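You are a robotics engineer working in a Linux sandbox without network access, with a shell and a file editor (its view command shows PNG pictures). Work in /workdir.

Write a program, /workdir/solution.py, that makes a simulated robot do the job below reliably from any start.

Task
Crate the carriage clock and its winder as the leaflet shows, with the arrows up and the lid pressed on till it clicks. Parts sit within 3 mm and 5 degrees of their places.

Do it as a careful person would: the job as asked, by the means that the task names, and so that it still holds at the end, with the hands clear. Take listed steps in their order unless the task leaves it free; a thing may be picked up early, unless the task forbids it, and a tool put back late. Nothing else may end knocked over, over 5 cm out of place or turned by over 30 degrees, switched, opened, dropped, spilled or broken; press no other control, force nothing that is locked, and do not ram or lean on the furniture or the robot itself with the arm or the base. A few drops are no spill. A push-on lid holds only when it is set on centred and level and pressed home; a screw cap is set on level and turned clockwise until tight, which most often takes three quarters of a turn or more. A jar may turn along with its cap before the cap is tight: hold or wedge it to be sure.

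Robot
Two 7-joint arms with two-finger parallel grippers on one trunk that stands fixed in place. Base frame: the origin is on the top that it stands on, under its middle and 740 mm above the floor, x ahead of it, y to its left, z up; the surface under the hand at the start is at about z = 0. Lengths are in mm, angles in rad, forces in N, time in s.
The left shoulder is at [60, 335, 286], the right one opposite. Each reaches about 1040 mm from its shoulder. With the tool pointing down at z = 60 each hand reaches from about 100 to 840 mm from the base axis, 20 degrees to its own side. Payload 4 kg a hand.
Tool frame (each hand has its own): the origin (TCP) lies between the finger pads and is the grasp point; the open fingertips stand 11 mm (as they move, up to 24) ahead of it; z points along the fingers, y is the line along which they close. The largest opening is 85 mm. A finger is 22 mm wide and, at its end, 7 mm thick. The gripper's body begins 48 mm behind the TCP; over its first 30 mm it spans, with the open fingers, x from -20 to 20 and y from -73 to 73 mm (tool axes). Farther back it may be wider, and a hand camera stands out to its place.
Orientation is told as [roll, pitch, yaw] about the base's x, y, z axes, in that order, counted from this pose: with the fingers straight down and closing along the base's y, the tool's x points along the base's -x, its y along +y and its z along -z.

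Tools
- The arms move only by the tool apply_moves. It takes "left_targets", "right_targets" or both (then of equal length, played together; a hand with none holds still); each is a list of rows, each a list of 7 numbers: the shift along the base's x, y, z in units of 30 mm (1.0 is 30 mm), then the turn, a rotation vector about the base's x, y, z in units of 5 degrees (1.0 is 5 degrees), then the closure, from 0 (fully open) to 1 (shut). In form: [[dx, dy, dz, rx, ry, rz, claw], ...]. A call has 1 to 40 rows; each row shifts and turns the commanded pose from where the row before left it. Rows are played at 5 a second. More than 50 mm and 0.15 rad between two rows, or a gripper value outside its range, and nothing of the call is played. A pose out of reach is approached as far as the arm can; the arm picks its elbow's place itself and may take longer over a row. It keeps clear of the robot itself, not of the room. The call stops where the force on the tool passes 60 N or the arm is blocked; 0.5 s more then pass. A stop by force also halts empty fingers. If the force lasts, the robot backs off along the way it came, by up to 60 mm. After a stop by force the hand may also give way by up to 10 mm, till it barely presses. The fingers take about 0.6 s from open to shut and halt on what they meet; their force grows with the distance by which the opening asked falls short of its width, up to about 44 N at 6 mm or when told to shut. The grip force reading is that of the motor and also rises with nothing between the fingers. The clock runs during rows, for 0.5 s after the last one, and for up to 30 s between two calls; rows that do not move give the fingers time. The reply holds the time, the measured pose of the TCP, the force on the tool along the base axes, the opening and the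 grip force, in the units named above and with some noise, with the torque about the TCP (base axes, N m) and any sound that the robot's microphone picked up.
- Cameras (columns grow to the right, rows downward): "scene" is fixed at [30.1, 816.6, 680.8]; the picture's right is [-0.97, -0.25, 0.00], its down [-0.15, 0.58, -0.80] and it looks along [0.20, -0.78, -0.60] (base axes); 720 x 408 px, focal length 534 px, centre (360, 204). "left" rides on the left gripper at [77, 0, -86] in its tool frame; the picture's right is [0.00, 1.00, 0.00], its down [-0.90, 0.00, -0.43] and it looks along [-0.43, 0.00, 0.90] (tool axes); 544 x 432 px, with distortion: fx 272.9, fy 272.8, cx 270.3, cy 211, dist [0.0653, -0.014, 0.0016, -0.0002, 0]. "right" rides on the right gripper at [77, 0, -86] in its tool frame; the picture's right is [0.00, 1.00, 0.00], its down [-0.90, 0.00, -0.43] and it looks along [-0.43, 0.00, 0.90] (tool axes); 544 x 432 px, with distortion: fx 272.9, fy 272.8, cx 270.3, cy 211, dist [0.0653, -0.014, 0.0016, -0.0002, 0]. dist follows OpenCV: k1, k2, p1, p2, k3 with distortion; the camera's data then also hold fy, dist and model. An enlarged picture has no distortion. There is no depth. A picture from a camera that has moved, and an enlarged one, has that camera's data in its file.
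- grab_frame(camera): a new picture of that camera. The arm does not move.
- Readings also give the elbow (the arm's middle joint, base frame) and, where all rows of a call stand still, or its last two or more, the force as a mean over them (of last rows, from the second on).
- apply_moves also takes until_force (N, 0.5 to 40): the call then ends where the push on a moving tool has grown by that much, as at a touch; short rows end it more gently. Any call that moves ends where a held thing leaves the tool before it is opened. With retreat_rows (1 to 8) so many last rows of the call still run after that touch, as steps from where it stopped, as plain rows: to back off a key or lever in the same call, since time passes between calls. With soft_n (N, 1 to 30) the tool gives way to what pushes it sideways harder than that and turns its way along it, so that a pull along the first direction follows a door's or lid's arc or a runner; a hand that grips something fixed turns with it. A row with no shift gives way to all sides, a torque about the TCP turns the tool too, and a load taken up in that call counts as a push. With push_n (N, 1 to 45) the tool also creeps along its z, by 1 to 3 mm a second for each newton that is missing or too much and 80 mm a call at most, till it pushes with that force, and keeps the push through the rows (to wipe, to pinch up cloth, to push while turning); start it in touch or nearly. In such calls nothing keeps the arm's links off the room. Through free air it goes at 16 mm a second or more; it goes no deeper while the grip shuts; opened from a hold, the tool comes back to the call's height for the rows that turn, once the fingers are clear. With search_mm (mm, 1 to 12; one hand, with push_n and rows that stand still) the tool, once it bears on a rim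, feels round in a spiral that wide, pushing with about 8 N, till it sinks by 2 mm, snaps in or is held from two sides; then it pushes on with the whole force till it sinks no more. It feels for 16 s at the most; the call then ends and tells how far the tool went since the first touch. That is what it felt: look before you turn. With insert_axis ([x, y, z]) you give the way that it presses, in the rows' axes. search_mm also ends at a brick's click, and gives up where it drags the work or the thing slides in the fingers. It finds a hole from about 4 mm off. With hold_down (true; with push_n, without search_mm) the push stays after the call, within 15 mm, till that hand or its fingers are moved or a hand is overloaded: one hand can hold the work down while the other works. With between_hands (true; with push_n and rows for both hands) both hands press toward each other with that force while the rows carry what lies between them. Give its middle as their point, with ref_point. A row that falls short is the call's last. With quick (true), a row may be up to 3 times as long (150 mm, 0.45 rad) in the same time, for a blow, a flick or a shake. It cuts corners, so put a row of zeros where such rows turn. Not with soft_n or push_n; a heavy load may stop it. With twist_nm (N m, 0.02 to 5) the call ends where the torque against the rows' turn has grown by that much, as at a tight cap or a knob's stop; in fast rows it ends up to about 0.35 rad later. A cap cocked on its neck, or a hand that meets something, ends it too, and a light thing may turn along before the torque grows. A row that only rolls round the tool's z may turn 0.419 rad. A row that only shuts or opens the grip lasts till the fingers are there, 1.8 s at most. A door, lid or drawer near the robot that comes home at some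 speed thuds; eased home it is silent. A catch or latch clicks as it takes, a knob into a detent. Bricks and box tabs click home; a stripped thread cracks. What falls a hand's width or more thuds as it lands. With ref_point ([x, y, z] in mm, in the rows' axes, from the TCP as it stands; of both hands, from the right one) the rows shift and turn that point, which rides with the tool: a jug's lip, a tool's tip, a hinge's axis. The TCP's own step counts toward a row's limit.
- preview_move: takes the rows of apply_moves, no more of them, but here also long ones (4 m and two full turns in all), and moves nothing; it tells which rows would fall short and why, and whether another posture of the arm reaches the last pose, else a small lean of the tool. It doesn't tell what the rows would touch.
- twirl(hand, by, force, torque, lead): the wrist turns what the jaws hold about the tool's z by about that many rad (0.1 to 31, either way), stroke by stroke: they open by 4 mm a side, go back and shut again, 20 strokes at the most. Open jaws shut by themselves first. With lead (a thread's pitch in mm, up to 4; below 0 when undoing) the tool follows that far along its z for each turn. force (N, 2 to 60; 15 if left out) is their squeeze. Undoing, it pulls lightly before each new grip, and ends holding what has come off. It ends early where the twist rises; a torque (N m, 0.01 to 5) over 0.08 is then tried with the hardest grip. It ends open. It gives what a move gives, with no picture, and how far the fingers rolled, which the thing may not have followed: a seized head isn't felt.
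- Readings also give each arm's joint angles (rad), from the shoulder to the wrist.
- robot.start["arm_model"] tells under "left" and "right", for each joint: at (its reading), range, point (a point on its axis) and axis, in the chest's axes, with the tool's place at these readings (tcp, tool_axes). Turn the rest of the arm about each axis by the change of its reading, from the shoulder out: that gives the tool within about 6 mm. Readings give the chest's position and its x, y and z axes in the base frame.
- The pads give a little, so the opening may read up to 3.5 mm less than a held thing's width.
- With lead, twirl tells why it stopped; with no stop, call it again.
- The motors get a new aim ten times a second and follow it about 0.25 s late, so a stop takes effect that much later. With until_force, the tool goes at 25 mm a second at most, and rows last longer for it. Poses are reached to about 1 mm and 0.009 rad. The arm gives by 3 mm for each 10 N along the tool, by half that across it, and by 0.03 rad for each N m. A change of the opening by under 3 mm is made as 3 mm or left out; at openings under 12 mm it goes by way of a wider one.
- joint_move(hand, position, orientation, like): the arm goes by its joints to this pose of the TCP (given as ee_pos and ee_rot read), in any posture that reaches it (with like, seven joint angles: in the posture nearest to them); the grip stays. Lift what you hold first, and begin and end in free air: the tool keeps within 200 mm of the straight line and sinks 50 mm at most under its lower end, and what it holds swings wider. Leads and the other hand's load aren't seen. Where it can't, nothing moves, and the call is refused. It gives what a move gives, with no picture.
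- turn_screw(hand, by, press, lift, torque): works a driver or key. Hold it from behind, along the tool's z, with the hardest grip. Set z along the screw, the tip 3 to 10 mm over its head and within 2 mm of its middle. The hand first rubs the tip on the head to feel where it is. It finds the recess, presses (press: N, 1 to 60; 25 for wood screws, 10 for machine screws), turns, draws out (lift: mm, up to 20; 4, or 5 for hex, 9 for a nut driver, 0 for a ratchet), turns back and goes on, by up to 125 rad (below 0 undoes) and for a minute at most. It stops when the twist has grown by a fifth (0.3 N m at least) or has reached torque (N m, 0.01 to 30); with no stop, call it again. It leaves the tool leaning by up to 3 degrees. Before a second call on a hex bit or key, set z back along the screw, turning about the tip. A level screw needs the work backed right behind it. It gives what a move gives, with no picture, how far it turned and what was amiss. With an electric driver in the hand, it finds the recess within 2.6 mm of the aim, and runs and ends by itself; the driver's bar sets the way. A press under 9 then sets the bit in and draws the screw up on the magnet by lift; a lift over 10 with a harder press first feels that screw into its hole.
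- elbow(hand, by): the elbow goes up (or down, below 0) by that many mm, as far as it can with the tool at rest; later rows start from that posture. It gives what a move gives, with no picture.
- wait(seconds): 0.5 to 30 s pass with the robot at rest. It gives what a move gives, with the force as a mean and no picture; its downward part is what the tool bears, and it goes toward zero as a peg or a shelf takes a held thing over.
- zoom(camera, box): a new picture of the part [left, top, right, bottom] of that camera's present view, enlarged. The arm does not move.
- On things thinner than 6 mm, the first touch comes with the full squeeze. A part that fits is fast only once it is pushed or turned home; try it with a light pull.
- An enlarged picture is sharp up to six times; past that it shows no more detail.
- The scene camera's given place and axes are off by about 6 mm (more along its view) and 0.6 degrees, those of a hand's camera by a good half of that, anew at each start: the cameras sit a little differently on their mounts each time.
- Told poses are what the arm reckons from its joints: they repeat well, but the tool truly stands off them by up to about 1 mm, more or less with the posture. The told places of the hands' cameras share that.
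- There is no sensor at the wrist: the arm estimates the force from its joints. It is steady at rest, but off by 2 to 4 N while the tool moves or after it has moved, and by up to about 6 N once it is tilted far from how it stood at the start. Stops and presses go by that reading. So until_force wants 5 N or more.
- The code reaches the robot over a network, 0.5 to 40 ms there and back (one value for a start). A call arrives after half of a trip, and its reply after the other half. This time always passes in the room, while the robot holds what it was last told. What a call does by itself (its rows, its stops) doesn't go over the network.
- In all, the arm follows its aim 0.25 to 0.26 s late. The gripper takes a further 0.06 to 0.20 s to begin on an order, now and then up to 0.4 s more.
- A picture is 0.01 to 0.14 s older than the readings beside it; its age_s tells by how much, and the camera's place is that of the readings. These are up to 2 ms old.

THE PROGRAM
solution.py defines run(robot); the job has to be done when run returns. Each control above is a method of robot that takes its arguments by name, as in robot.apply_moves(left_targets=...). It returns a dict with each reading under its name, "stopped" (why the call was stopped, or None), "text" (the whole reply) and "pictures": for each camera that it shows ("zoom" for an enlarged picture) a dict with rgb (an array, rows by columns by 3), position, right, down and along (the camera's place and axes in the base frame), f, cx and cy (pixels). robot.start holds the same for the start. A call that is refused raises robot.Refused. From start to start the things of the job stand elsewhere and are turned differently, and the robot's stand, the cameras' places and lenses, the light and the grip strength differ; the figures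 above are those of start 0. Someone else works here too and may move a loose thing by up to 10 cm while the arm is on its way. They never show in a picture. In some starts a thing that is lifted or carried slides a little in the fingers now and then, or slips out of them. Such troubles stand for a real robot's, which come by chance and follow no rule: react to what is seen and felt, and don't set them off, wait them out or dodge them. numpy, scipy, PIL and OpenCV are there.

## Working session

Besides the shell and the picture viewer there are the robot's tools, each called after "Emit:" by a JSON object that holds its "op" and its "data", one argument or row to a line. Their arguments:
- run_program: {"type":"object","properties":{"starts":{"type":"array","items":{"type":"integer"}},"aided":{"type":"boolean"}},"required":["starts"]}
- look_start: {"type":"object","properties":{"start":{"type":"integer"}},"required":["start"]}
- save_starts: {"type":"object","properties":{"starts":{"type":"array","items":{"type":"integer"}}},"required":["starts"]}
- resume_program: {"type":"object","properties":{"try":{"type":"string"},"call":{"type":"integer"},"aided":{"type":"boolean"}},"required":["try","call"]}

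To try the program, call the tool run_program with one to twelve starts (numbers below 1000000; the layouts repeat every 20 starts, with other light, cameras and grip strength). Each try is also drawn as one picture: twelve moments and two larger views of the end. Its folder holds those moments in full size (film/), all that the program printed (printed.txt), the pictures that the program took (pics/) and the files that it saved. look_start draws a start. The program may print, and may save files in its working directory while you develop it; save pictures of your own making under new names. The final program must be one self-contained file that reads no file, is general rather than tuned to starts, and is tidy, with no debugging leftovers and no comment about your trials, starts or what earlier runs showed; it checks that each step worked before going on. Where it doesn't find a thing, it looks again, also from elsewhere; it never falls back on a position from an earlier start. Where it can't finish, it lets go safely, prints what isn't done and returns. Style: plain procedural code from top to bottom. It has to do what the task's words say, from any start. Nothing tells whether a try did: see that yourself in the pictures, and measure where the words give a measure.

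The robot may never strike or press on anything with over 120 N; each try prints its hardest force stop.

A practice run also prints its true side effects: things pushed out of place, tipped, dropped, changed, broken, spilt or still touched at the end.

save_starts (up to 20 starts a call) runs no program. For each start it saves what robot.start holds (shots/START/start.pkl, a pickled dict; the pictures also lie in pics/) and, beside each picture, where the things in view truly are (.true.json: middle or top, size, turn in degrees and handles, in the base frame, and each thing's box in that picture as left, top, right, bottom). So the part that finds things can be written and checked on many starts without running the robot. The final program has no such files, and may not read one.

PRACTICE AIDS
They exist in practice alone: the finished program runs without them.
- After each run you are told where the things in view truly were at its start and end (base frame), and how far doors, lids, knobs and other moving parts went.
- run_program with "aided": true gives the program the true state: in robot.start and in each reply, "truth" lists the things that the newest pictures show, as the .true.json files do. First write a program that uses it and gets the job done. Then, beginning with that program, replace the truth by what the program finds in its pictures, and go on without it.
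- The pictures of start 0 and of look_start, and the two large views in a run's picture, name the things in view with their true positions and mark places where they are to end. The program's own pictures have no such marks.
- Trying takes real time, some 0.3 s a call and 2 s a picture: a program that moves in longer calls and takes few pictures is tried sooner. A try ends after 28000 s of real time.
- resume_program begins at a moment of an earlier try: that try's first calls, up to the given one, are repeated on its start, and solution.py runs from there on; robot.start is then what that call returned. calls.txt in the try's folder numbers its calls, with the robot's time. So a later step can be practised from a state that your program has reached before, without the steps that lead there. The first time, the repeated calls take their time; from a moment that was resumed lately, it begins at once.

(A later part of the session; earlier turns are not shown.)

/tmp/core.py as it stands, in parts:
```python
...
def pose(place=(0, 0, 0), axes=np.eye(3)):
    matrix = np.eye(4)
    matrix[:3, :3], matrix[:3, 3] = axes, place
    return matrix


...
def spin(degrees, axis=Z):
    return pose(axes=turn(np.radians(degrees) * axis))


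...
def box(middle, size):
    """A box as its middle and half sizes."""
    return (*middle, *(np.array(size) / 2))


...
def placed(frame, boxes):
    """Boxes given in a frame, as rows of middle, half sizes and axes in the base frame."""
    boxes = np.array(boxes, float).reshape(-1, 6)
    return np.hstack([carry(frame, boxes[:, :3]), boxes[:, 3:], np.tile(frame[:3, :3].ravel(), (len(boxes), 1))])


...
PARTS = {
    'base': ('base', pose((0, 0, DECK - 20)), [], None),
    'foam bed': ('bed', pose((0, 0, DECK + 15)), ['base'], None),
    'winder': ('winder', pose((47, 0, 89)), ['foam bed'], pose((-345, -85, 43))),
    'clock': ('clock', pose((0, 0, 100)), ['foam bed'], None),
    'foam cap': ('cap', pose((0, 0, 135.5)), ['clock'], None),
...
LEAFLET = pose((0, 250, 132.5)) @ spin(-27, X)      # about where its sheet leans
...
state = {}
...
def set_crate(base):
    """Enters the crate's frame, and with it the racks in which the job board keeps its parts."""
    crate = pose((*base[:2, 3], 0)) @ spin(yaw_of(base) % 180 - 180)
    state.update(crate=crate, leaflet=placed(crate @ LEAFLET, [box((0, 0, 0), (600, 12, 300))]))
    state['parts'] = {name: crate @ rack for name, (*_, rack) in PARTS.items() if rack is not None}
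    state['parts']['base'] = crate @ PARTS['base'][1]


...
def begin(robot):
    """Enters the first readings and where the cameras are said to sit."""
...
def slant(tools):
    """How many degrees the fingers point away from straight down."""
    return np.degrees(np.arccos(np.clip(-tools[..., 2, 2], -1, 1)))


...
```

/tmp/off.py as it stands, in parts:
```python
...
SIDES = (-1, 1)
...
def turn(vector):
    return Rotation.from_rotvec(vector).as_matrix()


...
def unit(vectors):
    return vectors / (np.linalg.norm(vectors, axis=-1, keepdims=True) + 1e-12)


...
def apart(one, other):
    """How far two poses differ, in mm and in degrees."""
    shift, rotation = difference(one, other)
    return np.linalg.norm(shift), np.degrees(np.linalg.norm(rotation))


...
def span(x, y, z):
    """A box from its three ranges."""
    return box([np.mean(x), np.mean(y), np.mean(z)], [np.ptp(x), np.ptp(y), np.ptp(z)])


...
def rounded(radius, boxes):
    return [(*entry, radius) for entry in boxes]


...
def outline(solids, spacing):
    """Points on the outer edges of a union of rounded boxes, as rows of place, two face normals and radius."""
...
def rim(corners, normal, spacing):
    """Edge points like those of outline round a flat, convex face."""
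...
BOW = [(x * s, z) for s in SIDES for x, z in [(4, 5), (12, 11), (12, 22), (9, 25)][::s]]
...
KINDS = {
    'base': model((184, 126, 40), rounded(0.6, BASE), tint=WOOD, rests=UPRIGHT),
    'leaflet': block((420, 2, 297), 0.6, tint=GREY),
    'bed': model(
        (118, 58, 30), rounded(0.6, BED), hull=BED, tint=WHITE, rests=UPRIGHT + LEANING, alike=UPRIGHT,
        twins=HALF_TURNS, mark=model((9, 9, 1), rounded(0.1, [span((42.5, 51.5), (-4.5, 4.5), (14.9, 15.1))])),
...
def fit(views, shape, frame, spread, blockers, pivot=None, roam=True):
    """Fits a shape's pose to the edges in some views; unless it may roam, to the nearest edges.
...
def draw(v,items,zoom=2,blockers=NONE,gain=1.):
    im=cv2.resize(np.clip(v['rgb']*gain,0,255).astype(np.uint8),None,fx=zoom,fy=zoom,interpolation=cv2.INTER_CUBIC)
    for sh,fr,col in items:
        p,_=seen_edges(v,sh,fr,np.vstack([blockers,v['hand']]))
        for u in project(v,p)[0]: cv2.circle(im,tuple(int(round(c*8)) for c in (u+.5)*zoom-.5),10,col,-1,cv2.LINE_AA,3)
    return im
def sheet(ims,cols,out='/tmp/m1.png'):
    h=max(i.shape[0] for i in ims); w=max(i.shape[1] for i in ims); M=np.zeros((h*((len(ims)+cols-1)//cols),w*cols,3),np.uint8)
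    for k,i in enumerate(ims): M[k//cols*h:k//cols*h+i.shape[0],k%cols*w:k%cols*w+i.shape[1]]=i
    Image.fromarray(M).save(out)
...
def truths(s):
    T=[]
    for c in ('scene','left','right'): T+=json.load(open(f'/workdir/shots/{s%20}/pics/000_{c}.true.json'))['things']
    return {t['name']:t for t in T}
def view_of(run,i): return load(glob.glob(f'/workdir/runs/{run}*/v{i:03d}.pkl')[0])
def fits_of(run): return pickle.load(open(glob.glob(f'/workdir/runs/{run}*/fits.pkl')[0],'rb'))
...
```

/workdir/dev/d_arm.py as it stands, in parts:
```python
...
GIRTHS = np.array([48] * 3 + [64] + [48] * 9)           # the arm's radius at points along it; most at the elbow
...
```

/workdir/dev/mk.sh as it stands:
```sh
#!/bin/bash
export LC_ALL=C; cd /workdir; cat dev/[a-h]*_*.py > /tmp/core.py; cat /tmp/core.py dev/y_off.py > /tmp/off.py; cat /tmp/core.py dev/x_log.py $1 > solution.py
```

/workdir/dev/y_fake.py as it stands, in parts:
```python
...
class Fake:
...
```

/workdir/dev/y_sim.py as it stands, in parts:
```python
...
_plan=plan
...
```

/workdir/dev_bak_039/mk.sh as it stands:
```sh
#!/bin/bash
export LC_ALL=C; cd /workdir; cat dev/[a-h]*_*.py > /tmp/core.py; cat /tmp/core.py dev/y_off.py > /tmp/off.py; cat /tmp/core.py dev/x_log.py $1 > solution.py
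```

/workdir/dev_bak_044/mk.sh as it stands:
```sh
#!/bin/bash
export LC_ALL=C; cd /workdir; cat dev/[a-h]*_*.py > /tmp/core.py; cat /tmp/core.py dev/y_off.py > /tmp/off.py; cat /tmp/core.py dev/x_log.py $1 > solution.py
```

```bash
cd /workdir; cat > /tmp/q.py <<'E'
exec(open('/tmp/off.py').read())
ims=[]
for k in (19,23):
    f=fits_of('042_start160')[k]
    for i in f['views']:
        v=view_of('042_start160',i); ims.append(draw(v,[(f['shape'],f['result'][0],(255,0,255))],1,f['blockers'],1.5)); ims.append(np.clip(v['rgb']*1.5,0,255).astype(np.uint8))
sheet(ims[::2]+ims[1::2],3)
E
python3 /tmp/q.py
```

```text
(no output)
```

View /tmp/m1.png

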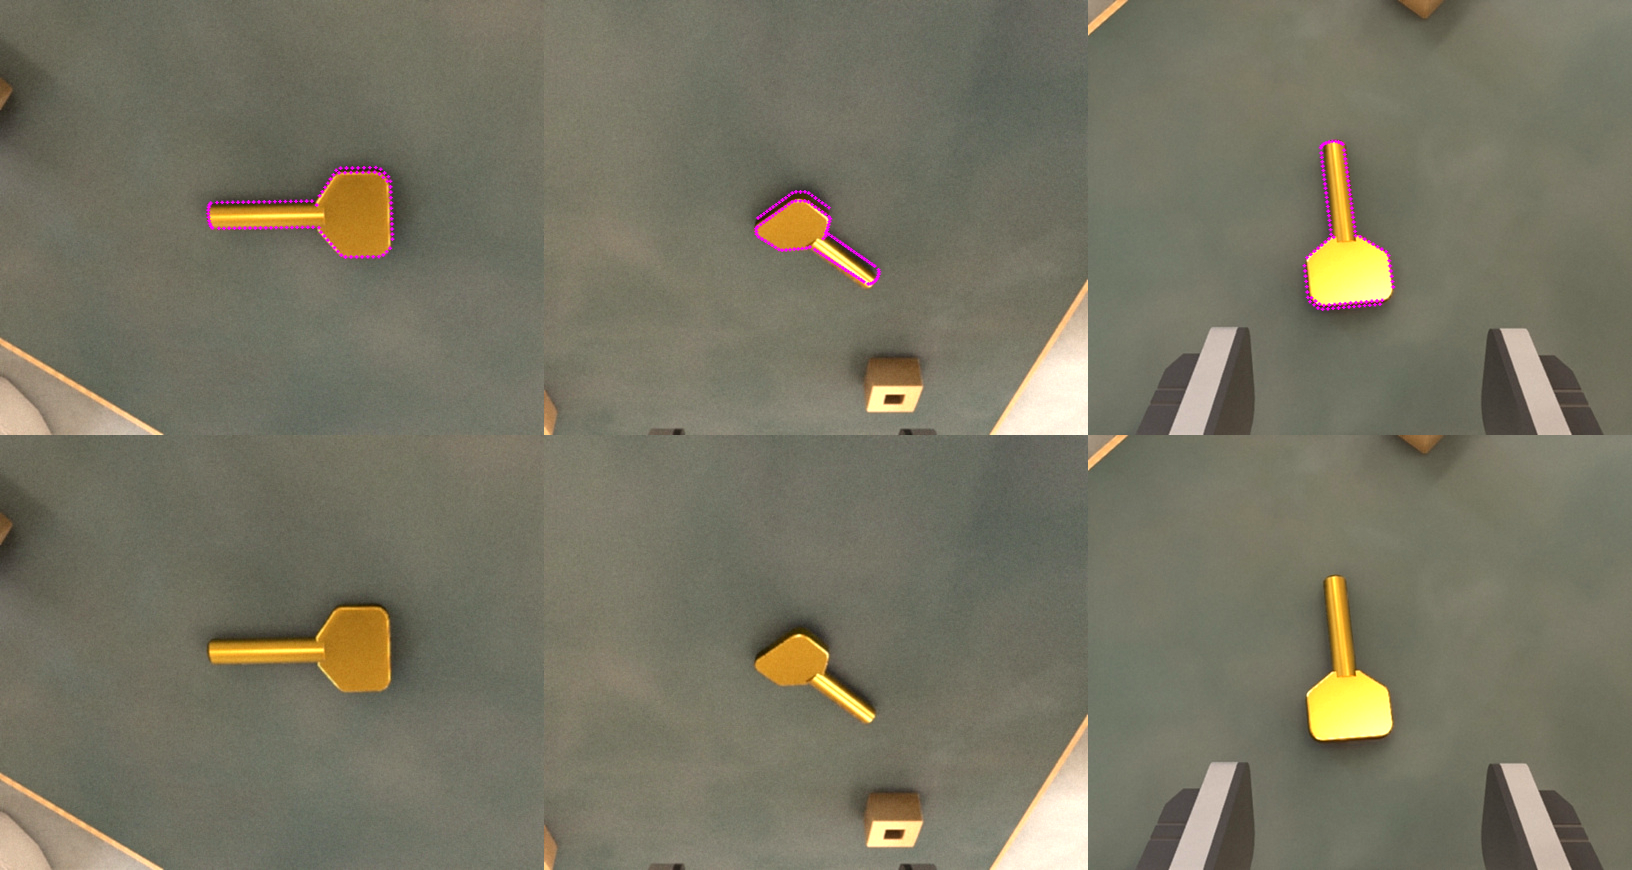

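```bash
cd /workdir; cat > /tmp/q.py <<'E'
exec(open('/tmp/off.py').read())
from multiprocessing import Pool
def edges(r,t,rr=0.3,top=8):
    E=np.vstack([outline(rounded(r, [span((-r, r), (-r, r), (-25-r+.5, 5+r-.5))]), 1.5)]
                         + [rim([(x, t * s, z) for x, z in BOW], s * Y, 1.5) for s in SIDES]
                         + [rim([(r * np.cos(a), r * np.sin(a), -25) for a in np.arange(0, 6.2, 0.3)], -Z, 1)])
    return E
flat=[];up=[]
for run in ['042_start160','042_start164','042_start165','042_start172','042_start161','042_start168','041_start142','041_start146','041_start147','041_start148','041_start149','041_start151']:
    seen=set()
    for f in fits_of(run):
        if tuple(f['shape']['size'])!=(24,7,50) or f['result'][1]<0.58 or tuple(f['views']) in seen: continue
        seen.add(tuple(f['views']))
        (flat if abs(f['result'][0][2,2])<0.3 and f['result'][0][2,3]<25 else up).append((run,f))
print(len(flat),len(up))
V={(r,i):view_of(r,i) for r,f in flat+up for i in f['views']}
def test(a):
    r,t=a; sh=dict(KINDS['winder'],edges=edges(r,t),solids=rounded(0,[span((-11.5, 11.5), (-t, t), (11, 22)), span((-r*.68, r*.68), (-r*.68, r*.68), (-25, 5))]))
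    out=[]
    for group in (flat,up):
        R=[]
        for run,f in group:
            fr=f['result'][0].copy()
            if group is flat:
                s=np.sign(fr[2,1]); fr[:3,:3]=Rotation.align_vectors([s*Z],[fr[:3,1]])[0].as_matrix()@fr[:3,:3]; fr[2,3]=17
            P,sup,n=fit([V[run,i] for i in f['views']],sh,fr,(2,2,1,1,1,2.5),f['blockers'])
            R.append((sup,P[2,3],np.degrees(np.arcsin(P[2,0])),np.degrees(np.arcsin(P[2,2])),*apart(P,f['result'][0])))
        out.append(np.array(R))
    F,U=out
    return f"{a} flat sup {F[:,0].mean():.2f} min {F[:,0].min():.2f} z {F[:,1].mean():.1f}+-{F[:,1].std():.1f} roll {np.abs(F[:,2]).mean():.1f} pitch {F[:,3].mean():.1f}+-{F[:,3].std():.1f} | up sup {U[:,0].mean():.3f} min {U[:,0].min():.2f} d {U[:,4].mean():.2f} {U[:,5].mean():.2f}"
with Pool(6) as p:
    for l in p.map(test,[(r,t) for r in (3.5,3.2,3.0,2.8) for t in (2,1.5,1.0,0.6)]): print(l)
E
OMP_NUM_THREADS=1 python3 /tmp/q.py
```

```text
34 89
(3.5, 2) flat sup 0.69 min 0.54 z 16.0+-0.9 roll 0.5 pitch 1.2+-0.8 | up sup 0.969 min 0.60 d 0.37 0.54
(3.5, 1.5) flat sup 0.69 min 0.52 z 16.1+-0.8 roll 0.4 pitch 1.4+-0.9 | up sup 0.909 min 0.58 d 0.94 0.88
(3.5, 1.0) flat sup 0.68 min 0.47 z 16.2+-0.8 roll 0.4 pitch 1.5+-1.0 | up sup 0.813 min 0.56 d 1.02 1.01
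(3.5, 0.6) flat sup 0.72 min 0.53 z 16.5+-1.0 roll 0.4 pitch 1.6+-0.9 | up sup 0.885 min 0.63 d 1.07 1.33
(3.2, 2) flat sup 0.71 min 0.54 z 16.3+-1.0 roll 0.4 pitch 0.9+-0.7 | up sup 0.956 min 0.72 d 0.40 0.68
(3.2, 1.5) flat sup 0.72 min 0.57 z 16.5+-1.1 roll 0.5 pitch 1.2+-0.8 | up sup 0.926 min 0.58 d 1.49 0.94
(3.2, 1.0) flat sup 0.72 min 0.57 z 16.7+-1.1 roll 0.5 pitch 1.4+-0.8 | up sup 0.811 min 0.56 d 1.20 0.98
(3.2, 0.6) flat sup 0.73 min 0.54 z 16.9+-1.1 roll 0.6 pitch 1.4+-0.9 | up sup 0.883 min 0.73 d 1.16 1.26
(3.0, 2) flat sup 0.73 min 0.54 z 16.7+-1.1 roll 0.4 pitch 0.6+-0.6 | up sup 0.850 min 0.69 d 0.43 0.81
(3.0, 1.5) flat sup 0.76 min 0.56 z 16.8+-1.2 roll 0.5 pitch 0.9+-0.7 | up sup 0.855 min 0.58 d 1.44 0.97
(3.0, 1.0) flat sup 0.76 min 0.59 z 17.0+-1.2 roll 0.6 pitch 1.1+-0.8 | up sup 0.738 min 0.53 d 1.28 1.06
(3.0, 0.6) flat sup 0.76 min 0.55 z 17.2+-1.2 roll 0.8 pitch 1.3+-0.9 | up sup 0.810 min 0.61 d 1.16 1.20
(2.8, 2) flat sup 0.74 min 0.53 z 16.9+-1.2 roll 0.5 pitch 0.4+-0.5 | up sup 0.823 min 0.56 d 0.54 1.07
(2.8, 1.5) flat sup 0.78 min 0.58 z 17.1+-1.3 roll 0.5 pitch 0.6+-0.6 | up sup 0.783 min 0.42 d 1.29 1.13
(2.8, 1.0) flat sup 0.78 min 0.60 z 17.2+-1.3 roll 0.6 pitch 0.9+-0.8 | up sup 0.688 min 0.52 d 1.34 1.13
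(2.8, 0.6) flat sup 0.80 min 0.60 z 17.5+-1.4 roll 0.9 pitch 1.2+-0.9 | up sup 0.752 min 0.51 d 1.18 1.23
```

```bash
cd /workdir; for r in runs/0[23]* runs/04[01]*; do l=$(tail -1 $r/printed.txt 2>/dev/null); if echo "$l" | grep -q "lid:\|far:\|near:" && ! echo "$l" | grep -q '!' ; then echo "$(basename $r) $(echo "$l" | tr ' ' '\n' | grep ':[lsa]' | tr '\n' ' ')"; fi; done | awk '{n++; if (NF>1) print} END {print n}'; dev/odd 041 6 | grep -B1 -A4 "left:l\|right:l" | cut -c1-200
```

```text
024_start40 left:l 
024_start42 near:l 
024_start49 far:l 
025_start40 cap:l cap:l far:a far:s 
025_start42 bed:l clock:a cap:l cap:l near:l near:s 
030_start40 near:a near:s 
030_start42 lid:l 
030_start49 far:a far:s 
033_start45 clock:l clock:l clock:l clock:l 
033_start63 clock:l clock:l 
034_start54 clock:l clock:l 
034_start59 near:l 
035_start48 near:l 
035_start55 bed:l 
035_start58 clock:l clock:l right:l 
036_start66 clock:l clock:l 
036_start67 cap:l cap:l 
036_start78 clock:l clock:l 
039_start123 clock:l clock:l p3:l 
039_start124 clock:a 
039_start125 clock:l clock:l 
039_start130 bed:l 
039_start134 clock:l clock:l 
039_start137 left:l left:l left:s left:s left:s left:s left:s left:s left:s left:s 
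040_start122 bed:a winder:a clock:a cap:l cap:a p2:a p3:a near:a near:s near:s left:a left:l 
040_start126 bed:a winder:a clock:l clock:l clock:a cap:a p2:a p3:a near:a near:s left:a 
040_start137 bed:a winder:a clock:a cap:a p2:a p3:a near:a near:s left:a 
041_start142 p4:l p4:a p4:l 
041_start143 clock:l clock:l clock:l p3:l 
041_start146 clock:l clock:l 
041_start147 p4:l left:l lid:l 
041_start152 clock:l 
041_start158 clock:l clock:l 
55
[217 338] apply r [ 17.7 -180. 31.7] F [0.9, -0.1, 0.8] o 54.3 STOP ['stopped in row 1 (right hand): the held thing left the tool; 
041_start147 bed:p winder:p clock:p cap:p p1:p p2:p p3:p p4:l p4:p far:p near:p left:l left:p right:p lid:l lid:p t 730 pics 180 cpu 25
[157 217] drops_on -> False 
[285 363] apply l [-364.5 100.4 179.3] F [-1.6, 1.7, 0.0] o 10.5 STOP ['stopped in row 6 (left hand): the held thing left the tool; 
[287 366] pick -> False 
[421 548] joint r [-117.3 0.7 262. ] F [-0.1, 0.7, 0.4] o 0.0 STOP ['heard: thud', 'stopped (right hand): the held thing left the tool; 
```

```bash
cd /workdir; dev/lg 041_start147 "near panel ==> placed" 30 | cut -c1-170; echo; grep -l "left the tool" runs/0[23]*/log.txt runs/04[01]*/log.txt | while read f; do if ! grep -q DROP $f; then echo "$(basename $(dirname $f)): $(awk '/ plan /{p=$4" "$5} /left the tool/{print p, $3,$4,$5,$6,$7,$8,$9}' $f | tr -s ' ' | cut -c1-70 | tr '\n' ';')"; fi; done
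```

```text
[398 514] move_part near panel ==> placed 
[398 514] plan left panel n 24 final True right w 5 o 27.0 slant 0/0 goal [-72 -0 101 0 0 90.] 
[406 528] fit #144 see_site v[127, 128, 129] sup 0.98 n 702 d [1.01 0.12] [0.1 0.88 -0.49 -0.02 -0.12 -0.01] 
[408 532] refit #145 see_part v[130] sup [1.0] n 71 d [0.9 0.5] [355.1 60.9 61.1 -0 -0.5 0.1] 
[414 538] refit #146 see_part v[131] sup [1.0] n 71 d [0.4 0.1] [354.7 61.1 61.1 -0 -0.6 0.1] 
[419 543] refit #147 see_load v[132, 133] sup [1.0] n 88 d [0.5 0.3] [355.8 61.4 106.4 -0.2 -0.3 -0.] 
[419 543] pick -> True 
[421 548] joint r [-117.3 0.7 262.] F [-0.1, 0.7, 0.4] o 0.0 STOP ['heard: thud', 'stopped (right hand): the held thing left the tool; the commanded pose is now the measu
[421 548] travel FAILED 
[423 550] move_part left panel ==> lost 
[427 561] refit #149 inspect v[134, 135] sup [0.4, 0.97] n 297 d [5.3 0.5] [-120.6 -2.9 62.5 -0.3 0 90.4] 
[427 561] inspect -> True 
[427 561] plan left panel n 16 final True right w 5 o 27.0 slant 0/0 goal [-72 -0 101 0 0 90.] 
[432 564] fit #150 see_site v[136, 137, 138] sup 0.94 n 576 d [1.15 0.13] [-0.69 -0.59 -0.7 -0.05 0.11 0.01] 
[434 565] refit #151 see_part v[139] sup [1.0] n 71 d [1.1 0.4] [-121 -3.4 61.6 0 0.3 90.4] 
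[437 568] refit #152 see_part v[140] sup [1.0] n 71 d [0.3 0.2] [-121 -3.6 61.3 0 0.4 90.2] 
[442 573] refit #153 see_load v[141, 142] sup [0.91, 0.91] n 89 d [0.3 0.4] [-120.8 -4.7 106.3 0 0.9 90.6] 
[442 573] pick -> True 
[445 574] refit #155 see_load v[143, 144] sup [0.92, 0.9] n 88 d [0.2 0.2] [-117.4 -0.5 214.1 0.1 0.6 90.2] 
[451 584] lower to 189.4 F [-0.7 -0.2 1.6] o 4.7 part [-72.4 -0.8 189 0.1 -0.1 90.1] 
[453 584] refit #157 see_load v[145, 146] sup [0.98] n 89 d [0.3 0.4] [-72.6 -0.7 188.9 0.3 -0.3 89.8] 
[454 586] lower to 183.4 F [0.7 0.9 1.2] o 4.7 part [-73.1 -0.4 183.6 0.3 -0.3 89.8] 
[456 586] refit #158 see_load v[147, 148] sup [0.97] n 75 d [0 0.1] [-73.1 -0.3 183.6 0.2 -0.2 89.8] 
[457 592] lower to 100.4 F [-0.9 -2.6 4.3] o 4.7 part [-73 0.2 101.3 0.2 -0 89.8] 
[457 592] slides_in -> True 
[461 598] apply r [-73.1 -0.4 171.8] F [-1.3, -1.0, 1.6] o 0.0 {'until_force': 8} STOP ["stopped in row 14 (right hand): the force on the tool changed by as much as was a
[462 599] pressed_down -> True 
[462 599] move_part left panel ==> placed 
[462 599] plan right panel n 20 final True right w 5 o 27.0 slant 0/0 goal [72 0 101 0 0 90.] 
[467 602] fit #159 see_site v[149, 150, 151] sup 0.95 n 572 d [0.56 0.15] [0.03 0.17 -0.53 0.05 -0.08 -0.11] 

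022_start40: foam cap apply l [ 22.6 -133.4 37.3] F;
024_start40: foam bed apply r [-209.6 4.8 43.2] F [-0.9,;foam cap apply l [ 10. -118.8 37.6] F;
024_start49: foam cap apply r [ -1.3 0. 153.4] F;
025_start40: foam cap apply l [ 22.7 -134. 37.6] F;foam cap apply l [ 22.1 -133.9 68.5] F;foam cap apply l [ 22.3 -134.8 37.4] F;foam cap apply l [ 21.9 -134.8 63.8] F;
025_start42: foam bed joint l [-167.6 -17.3 105.8] F [0.0,;
025_start49: foam cap apply r [ 46.3 -154. 51.9] F;foam cap apply r [ 46.1 -154. 39.4] F;foam cap apply r [ 46.4 -155.5 37.7] F;
026_start49:  apply r [ 46.4 -152.6 37.5] F; apply r [ 45. -152.3 37.9] F; apply r [ 43.6 -151.7 37.1] F;
031_start46: foam bed apply r [-156.5 21.5 59.2] F [0.9,;foam bed joint r [-134.6 23.1 85. ] F;foam bed apply r [-147.1 22.2 58.5] F [0.1,;foam bed joint r [-141.4 22.4 67.6] F [0.6,;foam bed apply r [-145.9 22.8 53. ] F;foam bed apply r [-15.5 -0. 85.8] F [0.8,;
031_start47: foam bed apply r [-263.1 27.1 96.7] F [0.8,;foam bed apply r [-177.6 42.3 97.2] F [0.2,;
031_start51: foam bed apply r [-27.2 142.4 77. ] F;foam bed apply r [-21. 104.9 83.5] F [-0.6,;foam bed apply l [-18.2 105.5 92.1] F [-1.0,;foam bed apply l [-16.8 103.7 61.5] F [-0.3,;foam bed joint l [ 1.1 76.8 107.3] F;
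034_start41: foam cap apply l [-175.8 -175.3 34.2] F [-0.5,;
034_start59: near panel apply l [210.5 113.4 159.1] F [1.8,;
035_start50: foam bed apply l [32.3 -1.4 94.1] F [-0.2,;
035_start55: foam bed apply l [-31.4 0.4 94.6] F [-0.5,;
036_start69: foam cap apply r [ 47.5 -152.8 37.1] F;
039_start123: post 3 joint l [-227.5 41.9 230.8] F [0.5,;
039_start133: foam bed apply l [-30.4 -0.3 90.2] F [-0.6,;
039_start135: foam cap apply l [-198.2 -192.8 35.7] F [1.0,;
040_start122: foam bed apply l [ 1.7 -0.5 87.4] F;foam cap joint r [-46.9 -96.1 167.2] F [0.6,;
041_start142: post 4 joint l [-262.7 90.7 183.8] F [-0.5,;
041_start143: foam cap apply r [-106.2 -172.6 32.9] F [0.5,;post 3 apply l [-300. 101. 175.2] F [0.8,;
041_start146: foam cap apply r [ 17.7 -180. 31.7] F;
041_start147: post 4 apply l [-364.5 100.4 179.3] F [-1.6,;left panel joint r [-117.3 0.7 262. ] F;lid n joint l [195.2 -2.6 224.5] F [2.4,;
```

```bash
cd /workdir; cat > /tmp/q.py <<'E'
exec(open('/tmp/off.py').read())
from multiprocessing import Pool
def edges(r,t,k):
    B=[(x*k,15+(z-15)*k) for x,z in BOW]
    E=np.vstack([outline(rounded(r, [span((-r, r), (-r, r), (-25-r+.5, 5+r-.5))]), 1.5)]
                         + [rim([(x, t * s, z) for x, z in B], s * Y, 1.5) for s in SIDES])
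    return E
flat=[]
for run in ['042_start160','042_start164','042_start165','042_start172']:
    seen=set()
    for f in fits_of(run):
        if tuple(f['shape']['size'])!=(24,7,50) or f['result'][1]<0.58 or tuple(f['views']) in seen: continue
        seen.add(tuple(f['views']))
        if abs(f['result'][0][2,2])<0.3 and f['result'][0][2,3]<25: flat.append((run,f))
V={(r,i):view_of(r,i) for r,f in flat for i in f['views']}
def test(a):
    r,t,k,face=a; E=edges(r,t,k)
    if face:
        m=E[:,9]==0.3; E[m,6:9]=unit(E[m,3:6]+0.3*E[m,6:9]); E[m,9]=0
    sh=dict(KINDS['winder'],edges=E,solids=rounded(0,[span((-11, 11), (-t+.3, t-.3), (11, 22)), span((-r*.68, r*.68), (-r*.68, r*.68), (-25, 5))]))
    R=[]; rng=np.random.default_rng(0)
    for run,f in flat:
        fr=f['result'][0].copy()
        s=np.sign(fr[2,1]); fr[:3,:3]=turn(rng.normal(0,.04,3))@Rotation.align_vectors([s*Z],[fr[:3,1]])[0].as_matrix()@fr[:3,:3]; fr[2,3]=17
        P,sup,n=fit([V[run,i] for i in f['views']],sh,fr,(3,3,4,3,3,3) if len(f['views'])>1 else (2,2,1,1,1,2.5),f['blockers'])
        R.append((sup,P[2,3],np.degrees(np.arcsin(P[2,0])),np.degrees(np.arcsin(P[2,2])),len(f['views'])))
    out=''
    for n in (1,2):
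        F=np.array([x for x in R if x[4]==n])
        out+=f" | {len(F)} sup {F[:,0].mean():.2f} min {F[:,0].min():.2f} z {F[:,1].mean():.1f}+-{F[:,1].std():.1f} roll {np.abs(F[:,2]).mean():.1f} pitch {F[:,3].mean():.1f}+-{F[:,3].std():.1f}"
    return f"{a}"+out
with Pool(6) as p:
    for l in p.map(test,[(r,t,k,face) for r in (3.5,2.8,2.4) for t,face in ((2,0),(2,1),(1.5,1)) for k in (1,.97)]): print(l)
E
OMP_NUM_THREADS=1 python3 /tmp/q.py
```

```text
(3.5, 2, 1, 0) | 9 sup 0.74 min 0.59 z 15.8+-0.7 roll 1.6 pitch -0.3+-2.6 | 25 sup 0.73 min 0.61 z 16.3+-0.9 roll 4.8 pitch 2.6+-1.3
(3.5, 2, 0.97, 0) | 9 sup 0.76 min 0.64 z 17.1+-0.4 roll 1.5 pitch -0.2+-2.2 | 25 sup 0.68 min 0.51 z 16.9+-0.7 roll 3.9 pitch 2.6+-1.8
(3.5, 2, 1, 1) | 9 sup 0.78 min 0.66 z 15.9+-0.7 roll 1.5 pitch 0.0+-2.5 | 25 sup 0.80 min 0.66 z 16.0+-1.0 roll 4.9 pitch 2.8+-1.1
(3.5, 2, 0.97, 1) | 9 sup 0.79 min 0.67 z 17.2+-0.6 roll 1.5 pitch -0.1+-2.2 | 25 sup 0.76 min 0.63 z 16.4+-0.8 roll 4.3 pitch 2.4+-0.9
(3.5, 1.5, 1, 1) | 9 sup 0.81 min 0.65 z 16.0+-0.8 roll 1.5 pitch 0.1+-2.5 | 25 sup 0.79 min 0.67 z 16.3+-0.9 roll 4.9 pitch 3.3+-1.0
(3.5, 1.5, 0.97, 1) | 9 sup 0.79 min 0.70 z 17.2+-0.5 roll 1.5 pitch -0.0+-2.2 | 25 sup 0.74 min 0.58 z 16.7+-0.8 roll 4.1 pitch 3.0+-1.0
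(2.8, 2, 1, 0) | 9 sup 0.79 min 0.67 z 15.9+-0.7 roll 1.5 pitch -0.4+-2.5 | 25 sup 0.78 min 0.58 z 17.9+-0.8 roll 4.9 pitch -0.9+-1.8
(2.8, 2, 0.97, 0) | 9 sup 0.84 min 0.78 z 17.3+-0.5 roll 1.5 pitch -0.3+-2.1 | 25 sup 0.80 min 0.61 z 18.1+-0.7 roll 4.1 pitch -0.7+-1.5
(2.8, 2, 1, 1) | 9 sup 0.88 min 0.82 z 15.9+-0.8 roll 1.5 pitch 0.0+-2.5 | 25 sup 0.83 min 0.69 z 17.8+-0.8 roll 5.6 pitch -1.5+-1.8
(2.8, 2, 0.97, 1) | 9 sup 0.93 min 0.87 z 17.4+-0.8 roll 1.5 pitch 0.1+-2.1 | 25 sup 0.85 min 0.70 z 17.9+-0.7 roll 4.7 pitch -1.2+-1.4
(2.8, 1.5, 1, 1) | 9 sup 0.89 min 0.83 z 16.1+-0.9 roll 1.5 pitch 0.1+-2.5 | 25 sup 0.84 min 0.71 z 17.9+-0.7 roll 5.7 pitch -0.6+-1.6
(2.8, 1.5, 0.97, 1) | 9 sup 0.93 min 0.84 z 17.4+-0.7 roll 1.5 pitch -0.1+-2.2 | 25 sup 0.85 min 0.66 z 18.1+-0.7 roll 4.7 pitch -0.6+-1.4
(2.4, 2, 1, 0) | 9 sup 0.77 min 0.67 z 16.0+-0.7 roll 1.5 pitch -0.5+-2.5 | 25 sup 0.73 min 0.56 z 17.6+-1.1 roll 4.2 pitch -0.6+-1.4
(2.4, 2, 0.97, 0) | 9 sup 0.79 min 0.60 z 17.2+-0.6 roll 1.6 pitch -0.5+-2.1 | 25 sup 0.75 min 0.64 z 18.1+-0.9 roll 3.6 pitch -0.8+-1.7
(2.4, 2, 1, 1) | 9 sup 0.87 min 0.78 z 16.1+-0.8 roll 1.5 pitch -0.0+-2.6 | 25 sup 0.77 min 0.71 z 17.3+-1.1 roll 4.9 pitch -0.8+-1.9
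(2.4, 2, 0.97, 1) | 9 sup 0.90 min 0.83 z 17.5+-0.9 roll 1.7 pitch -0.1+-2.1 | 25 sup 0.79 min 0.69 z 17.8+-0.8 roll 4.3 pitch -1.1+-1.6
(2.4, 1.5, 1, 1) | 9 sup 0.87 min 0.76 z 16.2+-0.9 roll 1.5 pitch -0.0+-2.5 | 25 sup 0.78 min 0.70 z 17.8+-1.1 roll 4.9 pitch -0.7+-1.4
(2.4, 1.5, 0.97, 1) | 9 sup 0.87 min 0.66 z 17.7+-0.8 roll 1.6 pitch -0.1+-2.2 | 25 sup 0.78 min 0.67 z 18.0+-0.7 roll 4.2 pitch -0.3+-1.5
```

```bash
cd /workdir; wc -l dev/y_fake.py dev/y_sim.py; cat dev/y_sim.py | cut -c1-220; head -c 5000 dev/y_fake.py; nproc
```

```text
  17 dev/y_fake.py
  65 dev/y_sim.py
  82 total
# kinematic dry run of the whole job: python dev/y_sim.py layouts [seed]
exec(open('/tmp/off.py').read()); exec(open('/workdir/dev/y_fake.py').read())
S={k%20:v for k,v in pickle.load(open('/workdir/dev/survey.pkl','rb')).items()}
TN={'foam bed':'foam bed','clock':'carriage clock','foam cap':'foam cap','lid':'crate lid'}
OUT=[]; PROB=[]
see_part=lambda *a:True
see_site=lambda *a:state['crate']
see_load=lambda r,h:state[h]['load'] is not None
look=lambda *a,**k:None
def insert(robot,hand,place):
    shift_hand(robot,hand,raised(place,shape_of(state[hand]['load']).get('short',0))@inverse(state[hand]['grip'])); return True
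def check(robot,hand,name,site,place): state['parts'][name]=place; return 'placed'
def squeeze(robot,hand,name):
    arm,frame=state[hand],state['parts'][name]; set_fingers(robot,hand,arm['width']); arm.update(load=name,grip=inverse(arm['at'])@frame)
def locate(robot,name,loose):
    shape,frame=shape_of(name),state['parts'][name]; n=0
    level=unit(frame[:3,:3].T[np.argsort(np.abs(frame[2,:3])-0.2*np.array([1,0,2]))[:2]]*(1,1,0))
    for side in (level[0],-level[0],level[1],-level[1]):
        n+=bool(go_and_see(robot,corners_of(name)[1::2],150+max(shape['size']),unit(Z+0.7*side),[name]))
        if n==2: break
    else: OUT.append('NOVIEW')
    state['parts'][name]=resting(shape,frame[None])[0]
    return True
_route=route
def route(hand,end,world,margin):
    t=time.process_time(); r=_route(hand,end,world,margin); t=time.process_time()-t
    if r is None or t>.7: PROB.append((pickle.dumps({k:({a:b for a,b in x.items() if a!='lens'} if k in HANDS else x) for k,x in state.items()}),hand,end,world))
    if r is None and margin<10: OUT.append('X'+hand[0]+'L'*bool(state[hand]['load']))
    return r
_plan=plan
def plan(name):
    t=time.process_time(); f,final=_plan(name); t=time.process_time()-t
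    if not f: OUT.append(name+':NONE')
    else:
        h,g,w,o,G=f[0]; sl=slant(state['parts'][name]@g),slant(G@g)
        if max(sl)>25 or not final: OUT.append(f'{name[-5:]}:{h[0]} n{len(f)} w{w} o{o:.0f} {sl[0]:.0f}/{sl[1]:.0f}'+('' if final else ' '+str(brief(inverse(state["crate"])@G)[[0,1,5]].round().astype(int).tolist()))+(f' 
    return f,final
def simulate(n,seed):
    OUT.clear(); T=truths(n); R=Fake(n); begin(R); draw_back(R); rng=np.random.default_rng(seed*100+n); state['chance']=rng
    set_crate(pose((*T['crate base']['centre'][:2],34))@spin(-90))
    if 'crate leaflet' in T: state['leaflet']=placed(pose((*T['crate leaflet']['centre'][:2],0))@spin(-90)@pose((0,0,132.5))@spin(-27,X),[box((0,0,0),(430,12,300))])
    for k,tn in TN.items():
        t=T[tn]; F=pose(t['centre'])@spin(t['yaw'])
        if t['tilt']>80: F=F@spin(180*(seed%2))@spin(-90 if n in(3,5) else 90,X)
        elif t['tilt'] and n in S:
            F=max((search([dict(v,rgb=v['rgb'].astype(np.float32))],shape_of(k),things([k])) for v in S[n][2:7]),key=lambda e:e[1])[0]
            if np.linalg.norm(F[:3,3]-t['centre'])>12: F=pose(t['centre'])@spin(t['yaw'])
        state['parts'][k]=F
    if seed>1:
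        k=rng.choice(list(TN))
        for _ in range(50):
            F=resting(shape_of(k),(pose(np.r_[rng.uniform(-70,70,2),0])@state['parts'][k]@spin(0))[None])
            if clearance(F,placed(pose(),shape_of(k)['hull']),things([k]))[0]>8: state['parts'][k]=F[0]; OUT.append('moved '+k); break
    t0=time.process_time()
    for name in list(PARTS)[1:]:
        if not install(R,name): OUT.append(name+' FAILED'); break
    for h in HANDS:
        if not park(R,h): OUT.append('NOPARK')
    return f"{n}/{seed} t{R.t:.0f} cpu{time.process_time()-t0:.0f} "+' | '.join(OUT),list(PROB)
def job(a): PROB.clear(); return simulate(*a)
if __name__=='__main__':
    from multiprocessing import Pool
    allp=[]
    for line,p in Pool(2).imap(job,[(n,s) for n in eval(sys.argv[1]) for s in eval(sys.argv[2])]): print(line,flush=True); allp+=p
    pickle.dump(allp,open('/tmp/probs.pkl','wb'))
# kinematic stand-in for the robot, for smoke tests
class Fake:
    class Refused(Exception): pass
    def __init__(s,n):
        s.start=pickle.load(open(f'/workdir/shots/{n}/start.pkl','rb')); T=[]
        for c in ('scene','left','right'): T+=json.load(open(f'/workdir/shots/{n}/pics/000_{c}.true.json'))['things']
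        s.start['truth']=T; s.r={k:v for k,v in s.start.items()}; s.r.update(stopped=None,text=''); s.t=0; s.n=0
    def put(s,h,T):
        s.r[h+'_ee_pos']=T[:3,3].tolist(); s.r[h+'_ee_rot']=Rotation.from_matrix(T[:3,:3]@DOWN).as_euler('xyz').tolist(); s.r[h+'_joint angles']=posture(h,T[None])[0][0].tolist(); s.n+=1; s.r['t']=round(s.t,1); return dict(s.r)
    def joint_move(s,hand,position,like,orientation):
        s.t+=0.8+np.abs(np.array(like)-s.r[hand+'_joint angles']).max()/0.49
        return s.put(hand,pose(position,Rotation.from_euler('xyz',orientation).as_matrix()@DOWN))
    def apply_moves(s,**kw):
        h='left' if 'left_targets' in kw else 'right'; T=pose(s.r[h+'_ee_pos'],Rotation.from_euler('xyz',s.r[h+'_ee_rot']).as_matrix()@DOWN)
        for row in kw[h+'_targets']: T=pose(T[:3,3]+30*np.array(row[:3]),turn(np.radians(5*np.array(row[3:6])))@T[:3,:3]); s.t+=.2
        s.t+=.5; s.r[h+'_opening']=85*(1-row[6]); return s.put(h,T)
    def zoom(s,camera,box): return dict(pictures=dict(zoom=s.start['pictures'][camera]))
2
```

```bash
cd /workdir; bash dev/mk.sh; time OMP_NUM_THREADS=1 timeout 560 python3 dev/y_sim.py "range(20)" "[0,1]" 2>&1 | cut -c1-210
```

```text
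0/0 t324 cpu2 inder:l n2 w24 o46 30/30
0/1 t324 cpu2 inder:l n2 w24 o46 30/30
1/0 t272 cpu1 lid:r n12 w22 o44 30/30
1/1 t271 cpu1 lid:r n12 w22 o44 30/30
2/0 t311 cpu1 
2/1 t311 cpu1 
3/0 t380 cpu4 clock:l n131 w62 o84 0/0 [-380, 0, 90] | clock:l n25 w62 o84 45/45 [-380, 0, 90]
3/1 t381 cpu4 clock:l n106 w62 o84 0/0 [-380, 0, 90] | clock:l n25 w62 o84 45/45 [-380, 0, 90]
4/0 t317 cpu1 
4/1 t317 cpu1 
5/0 t402 cpu3 inder:l n2 w24 o46 30/30 | clock:l n2 w62 o84 0/0 [-180, 0, 180] | clock:r n25 w62 o84 45/45 [180, -40, -135]
5/1 t366 cpu2 inder:l n2 w24 o46 30/30 | clock:r n6 w62 o70 45/45 [-180, 0, 0]
6/0 t382 cpu3 clock:l n61 w62 o84 0/0 [180, -20, 90] | clock:l n10 w62 o70 45/45 [-380, 0, 90]
6/1 t383 cpu4 clock:l n76 w62 o84 0/0 [180, -20, 90] | clock:l n10 w62 o70 45/45 [-380, 0, 90]
7/0 t300 cpu1 
7/1 t300 cpu1 
8/0 t334 cpu1 
8/1 t334 cpu1 
9/0 t307 cpu1 
9/1 t306 cpu1 
10/0 t304 cpu2 
10/1 t305 cpu2 
11/0 t302 cpu1 
11/1 t302 cpu1 
12/0 t354 cpu2 
12/1 t354 cpu2 
13/0 t350 cpu1 m cap:r n10 w58 o66 32/30
13/1 t350 cpu1 m cap:r n10 w58 o66 32/30
14/0 t396 cpu4 clock:l n22 w72 o85 15/15 [180, -40, 0] | clock:l n49 w62 o84 45/45 [180, -40, 45]
14/1 t397 cpu4 clock:l n21 w62 o84 0/0 [180, -40, 0] | clock:l n49 w62 o84 45/45 [180, -40, 45]
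15/0 t293 cpu2 
15/1 t294 cpu2 
16/0 t303 cpu2 
16/1 t303 cpu2 
17/0 t322 cpu2 
17/1 t322 cpu2 
18/0 t344 cpu3 clock:l n297 w62 o84 0/0 [-380, 0, -90] | clock:l n47 w62 o84 45/45 [180, -40, -135]
18/1 t337 cpu4 clock:l n280 w62 o84 0/0 [180, -40, 90] | clock:l n34 w62 o84 45/45 [180, -40, 45]
<string>:1405: UserWarning: Gimbal lock detected. Setting third angle to zero since it is not possible to uniquely determine all angles.
<string>:1405: UserWarning: Gimbal lock detected. Setting third angle to zero since it is not possible to uniquely determine all angles.
19/0 t392 cpu4 inder:l n2 w24 o46 30/30 | clock:l n7 w72 o85 32/30 [160, -100, 0] | clock:r n8 w40 o62 45/45 [-180, 0, 90]
19/1 t390 cpu4 inder:l n2 w24 o46 30/30 | clock:l n7 w72 o85 32/30 [160, -100, 0] | clock:r n8 w40 o62 45/45 [-180, 0, 90]
real	1m17.068s
user	2m27.265s
sys	0m4.647s
```

```bash
cd /workdir; cat > /tmp/grid.py <<'E'
import sys
__name__='x'
exec(open('/workdir/dev/y_sim.py').read())
print([tuple(int(round(c)) for c in truths(n)['crate base']['centre'][:2]) for n in range(20)])
def one(a):
    x,y,g=a; GIRTHS[3]=g
    R=Fake(0); begin(R); set_crate(pose((x,y,34))@spin(-90))
    state['leaflet']=placed(state['crate']@LEAFLET,[box((0,0,0),(430,12,300))])
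    out=[]
    for name in list(PARTS)[1:]:
        if PARTS[name][3] is not None:
            f,final=_plan(name)
            s=(f"{slant(state['parts'][name]@f[0][1]):.0f}" if f else '')
            if len(f)<5 or not final or s!='0': out.append(f"{name.replace(' panel','')}:{len(f)}{'' if final else '*'}@{s}")
        state['parts'][name]=state['crate']@PARTS[name][1]
    return ' '.join(out)
from concurrent.futures import ThreadPoolExecutor
for x in (235,285,335,385):
    for y in range(-370,240,50):
        a,b=one((x,y,48)),one((x,y,64))
        if a or b: print(x,y,a,'' if a==b else '  => '+b,flush=True)
E
OMP_NUM_THREADS=1 python3 /tmp/grid.py
```

```text
[(285, 30), (335, -220), (335, 80), (335, 30), (335, 80), (285, 30), (285, 130), (335, -20), (335, 80), (285, 130), (335, 180), (335, 130), (335, -20), (335, -20), (335, -20), (335, -320), (335, -20), (335, 80), (335, 180), (285, 30)]
235 -370 winder:4@15 post 3:78@15 far:4@0 near:3@12 left:2@15 right:4@0   => winder:4@15 post 3:72@15 far:4@0 near:3@12 left:2@15 right:4@0
235 -320 winder:4@15 post 3:57@15 far:4@0 near:3@12 right:2@15 
235 -270 far:4@0 near:3@12 left:4@0 right:2@15 
235 -220 winder:29@15 far:4@0 near:2@0 right:2@15   => winder:19@15 far:4@0 near:2@0 right:2@15
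235 -170 winder:16@15 far:4@0 near:4@0 
235 -120 near:4@0 
235 -70 winder:6@15 
235 -20 winder:6@15 
235 30 winder:6@19 
235 80 winder:0*@ 
235 130 winder:6@19 post 4:42@15 
235 180 winder:8@15 post 4:36@15 
235 230 post 4:15@15 near:4@0 
285 -370 far:4@0 near:4@0 left:4@0 
285 -320 post 3:124@15 far:4@0 near:4@0   => post 3:116@15 far:4@0 near:4@0
285 -270 post 3:144@15 far:4@0 near:4@0 right:4@0   => post 3:138@15 far:4@0 near:4@0 right:4@0
285 -220 far:4@0 near:4@0 right:4@0 
285 -170 far:4@0 near:4@0 
285 -120 far:4@0 near:4@0 
285 30 winder:10@30   => winder:2@30
285 80 winder:16@15   => winder:14@15
285 130 winder:26@15 
285 230 post 4:60@15   => post 4:52@15
335 -370 far:4@0 near:4@0 left:4@0 
335 -320 far:4@0 near:4@0 right:4@0 
335 -270 far:4@0 near:4@0 right:4@0 
335 -220 far:4@0 near:4@0 right:4@0 
335 -170 far:4@0 near:4@0 
335 -120 far:4@0 near:4@0 
335 -70 near:4@0 
335 30 winder:18@15 
335 80 winder:18@15 
385 -370 far:4@0 near:4@0 
385 -320 far:4@0 near:4@0 
385 -270 far:4@0 near:4@0 
385 -220 far:4@0 near:4@0 
385 -170 far:4@0 near:4@0 
385 -120 far:4@0 near:4@0 
385 -70 far:4@0 near:4@0 
385 -20 near:4@0 
385 230 far:4@0 
```

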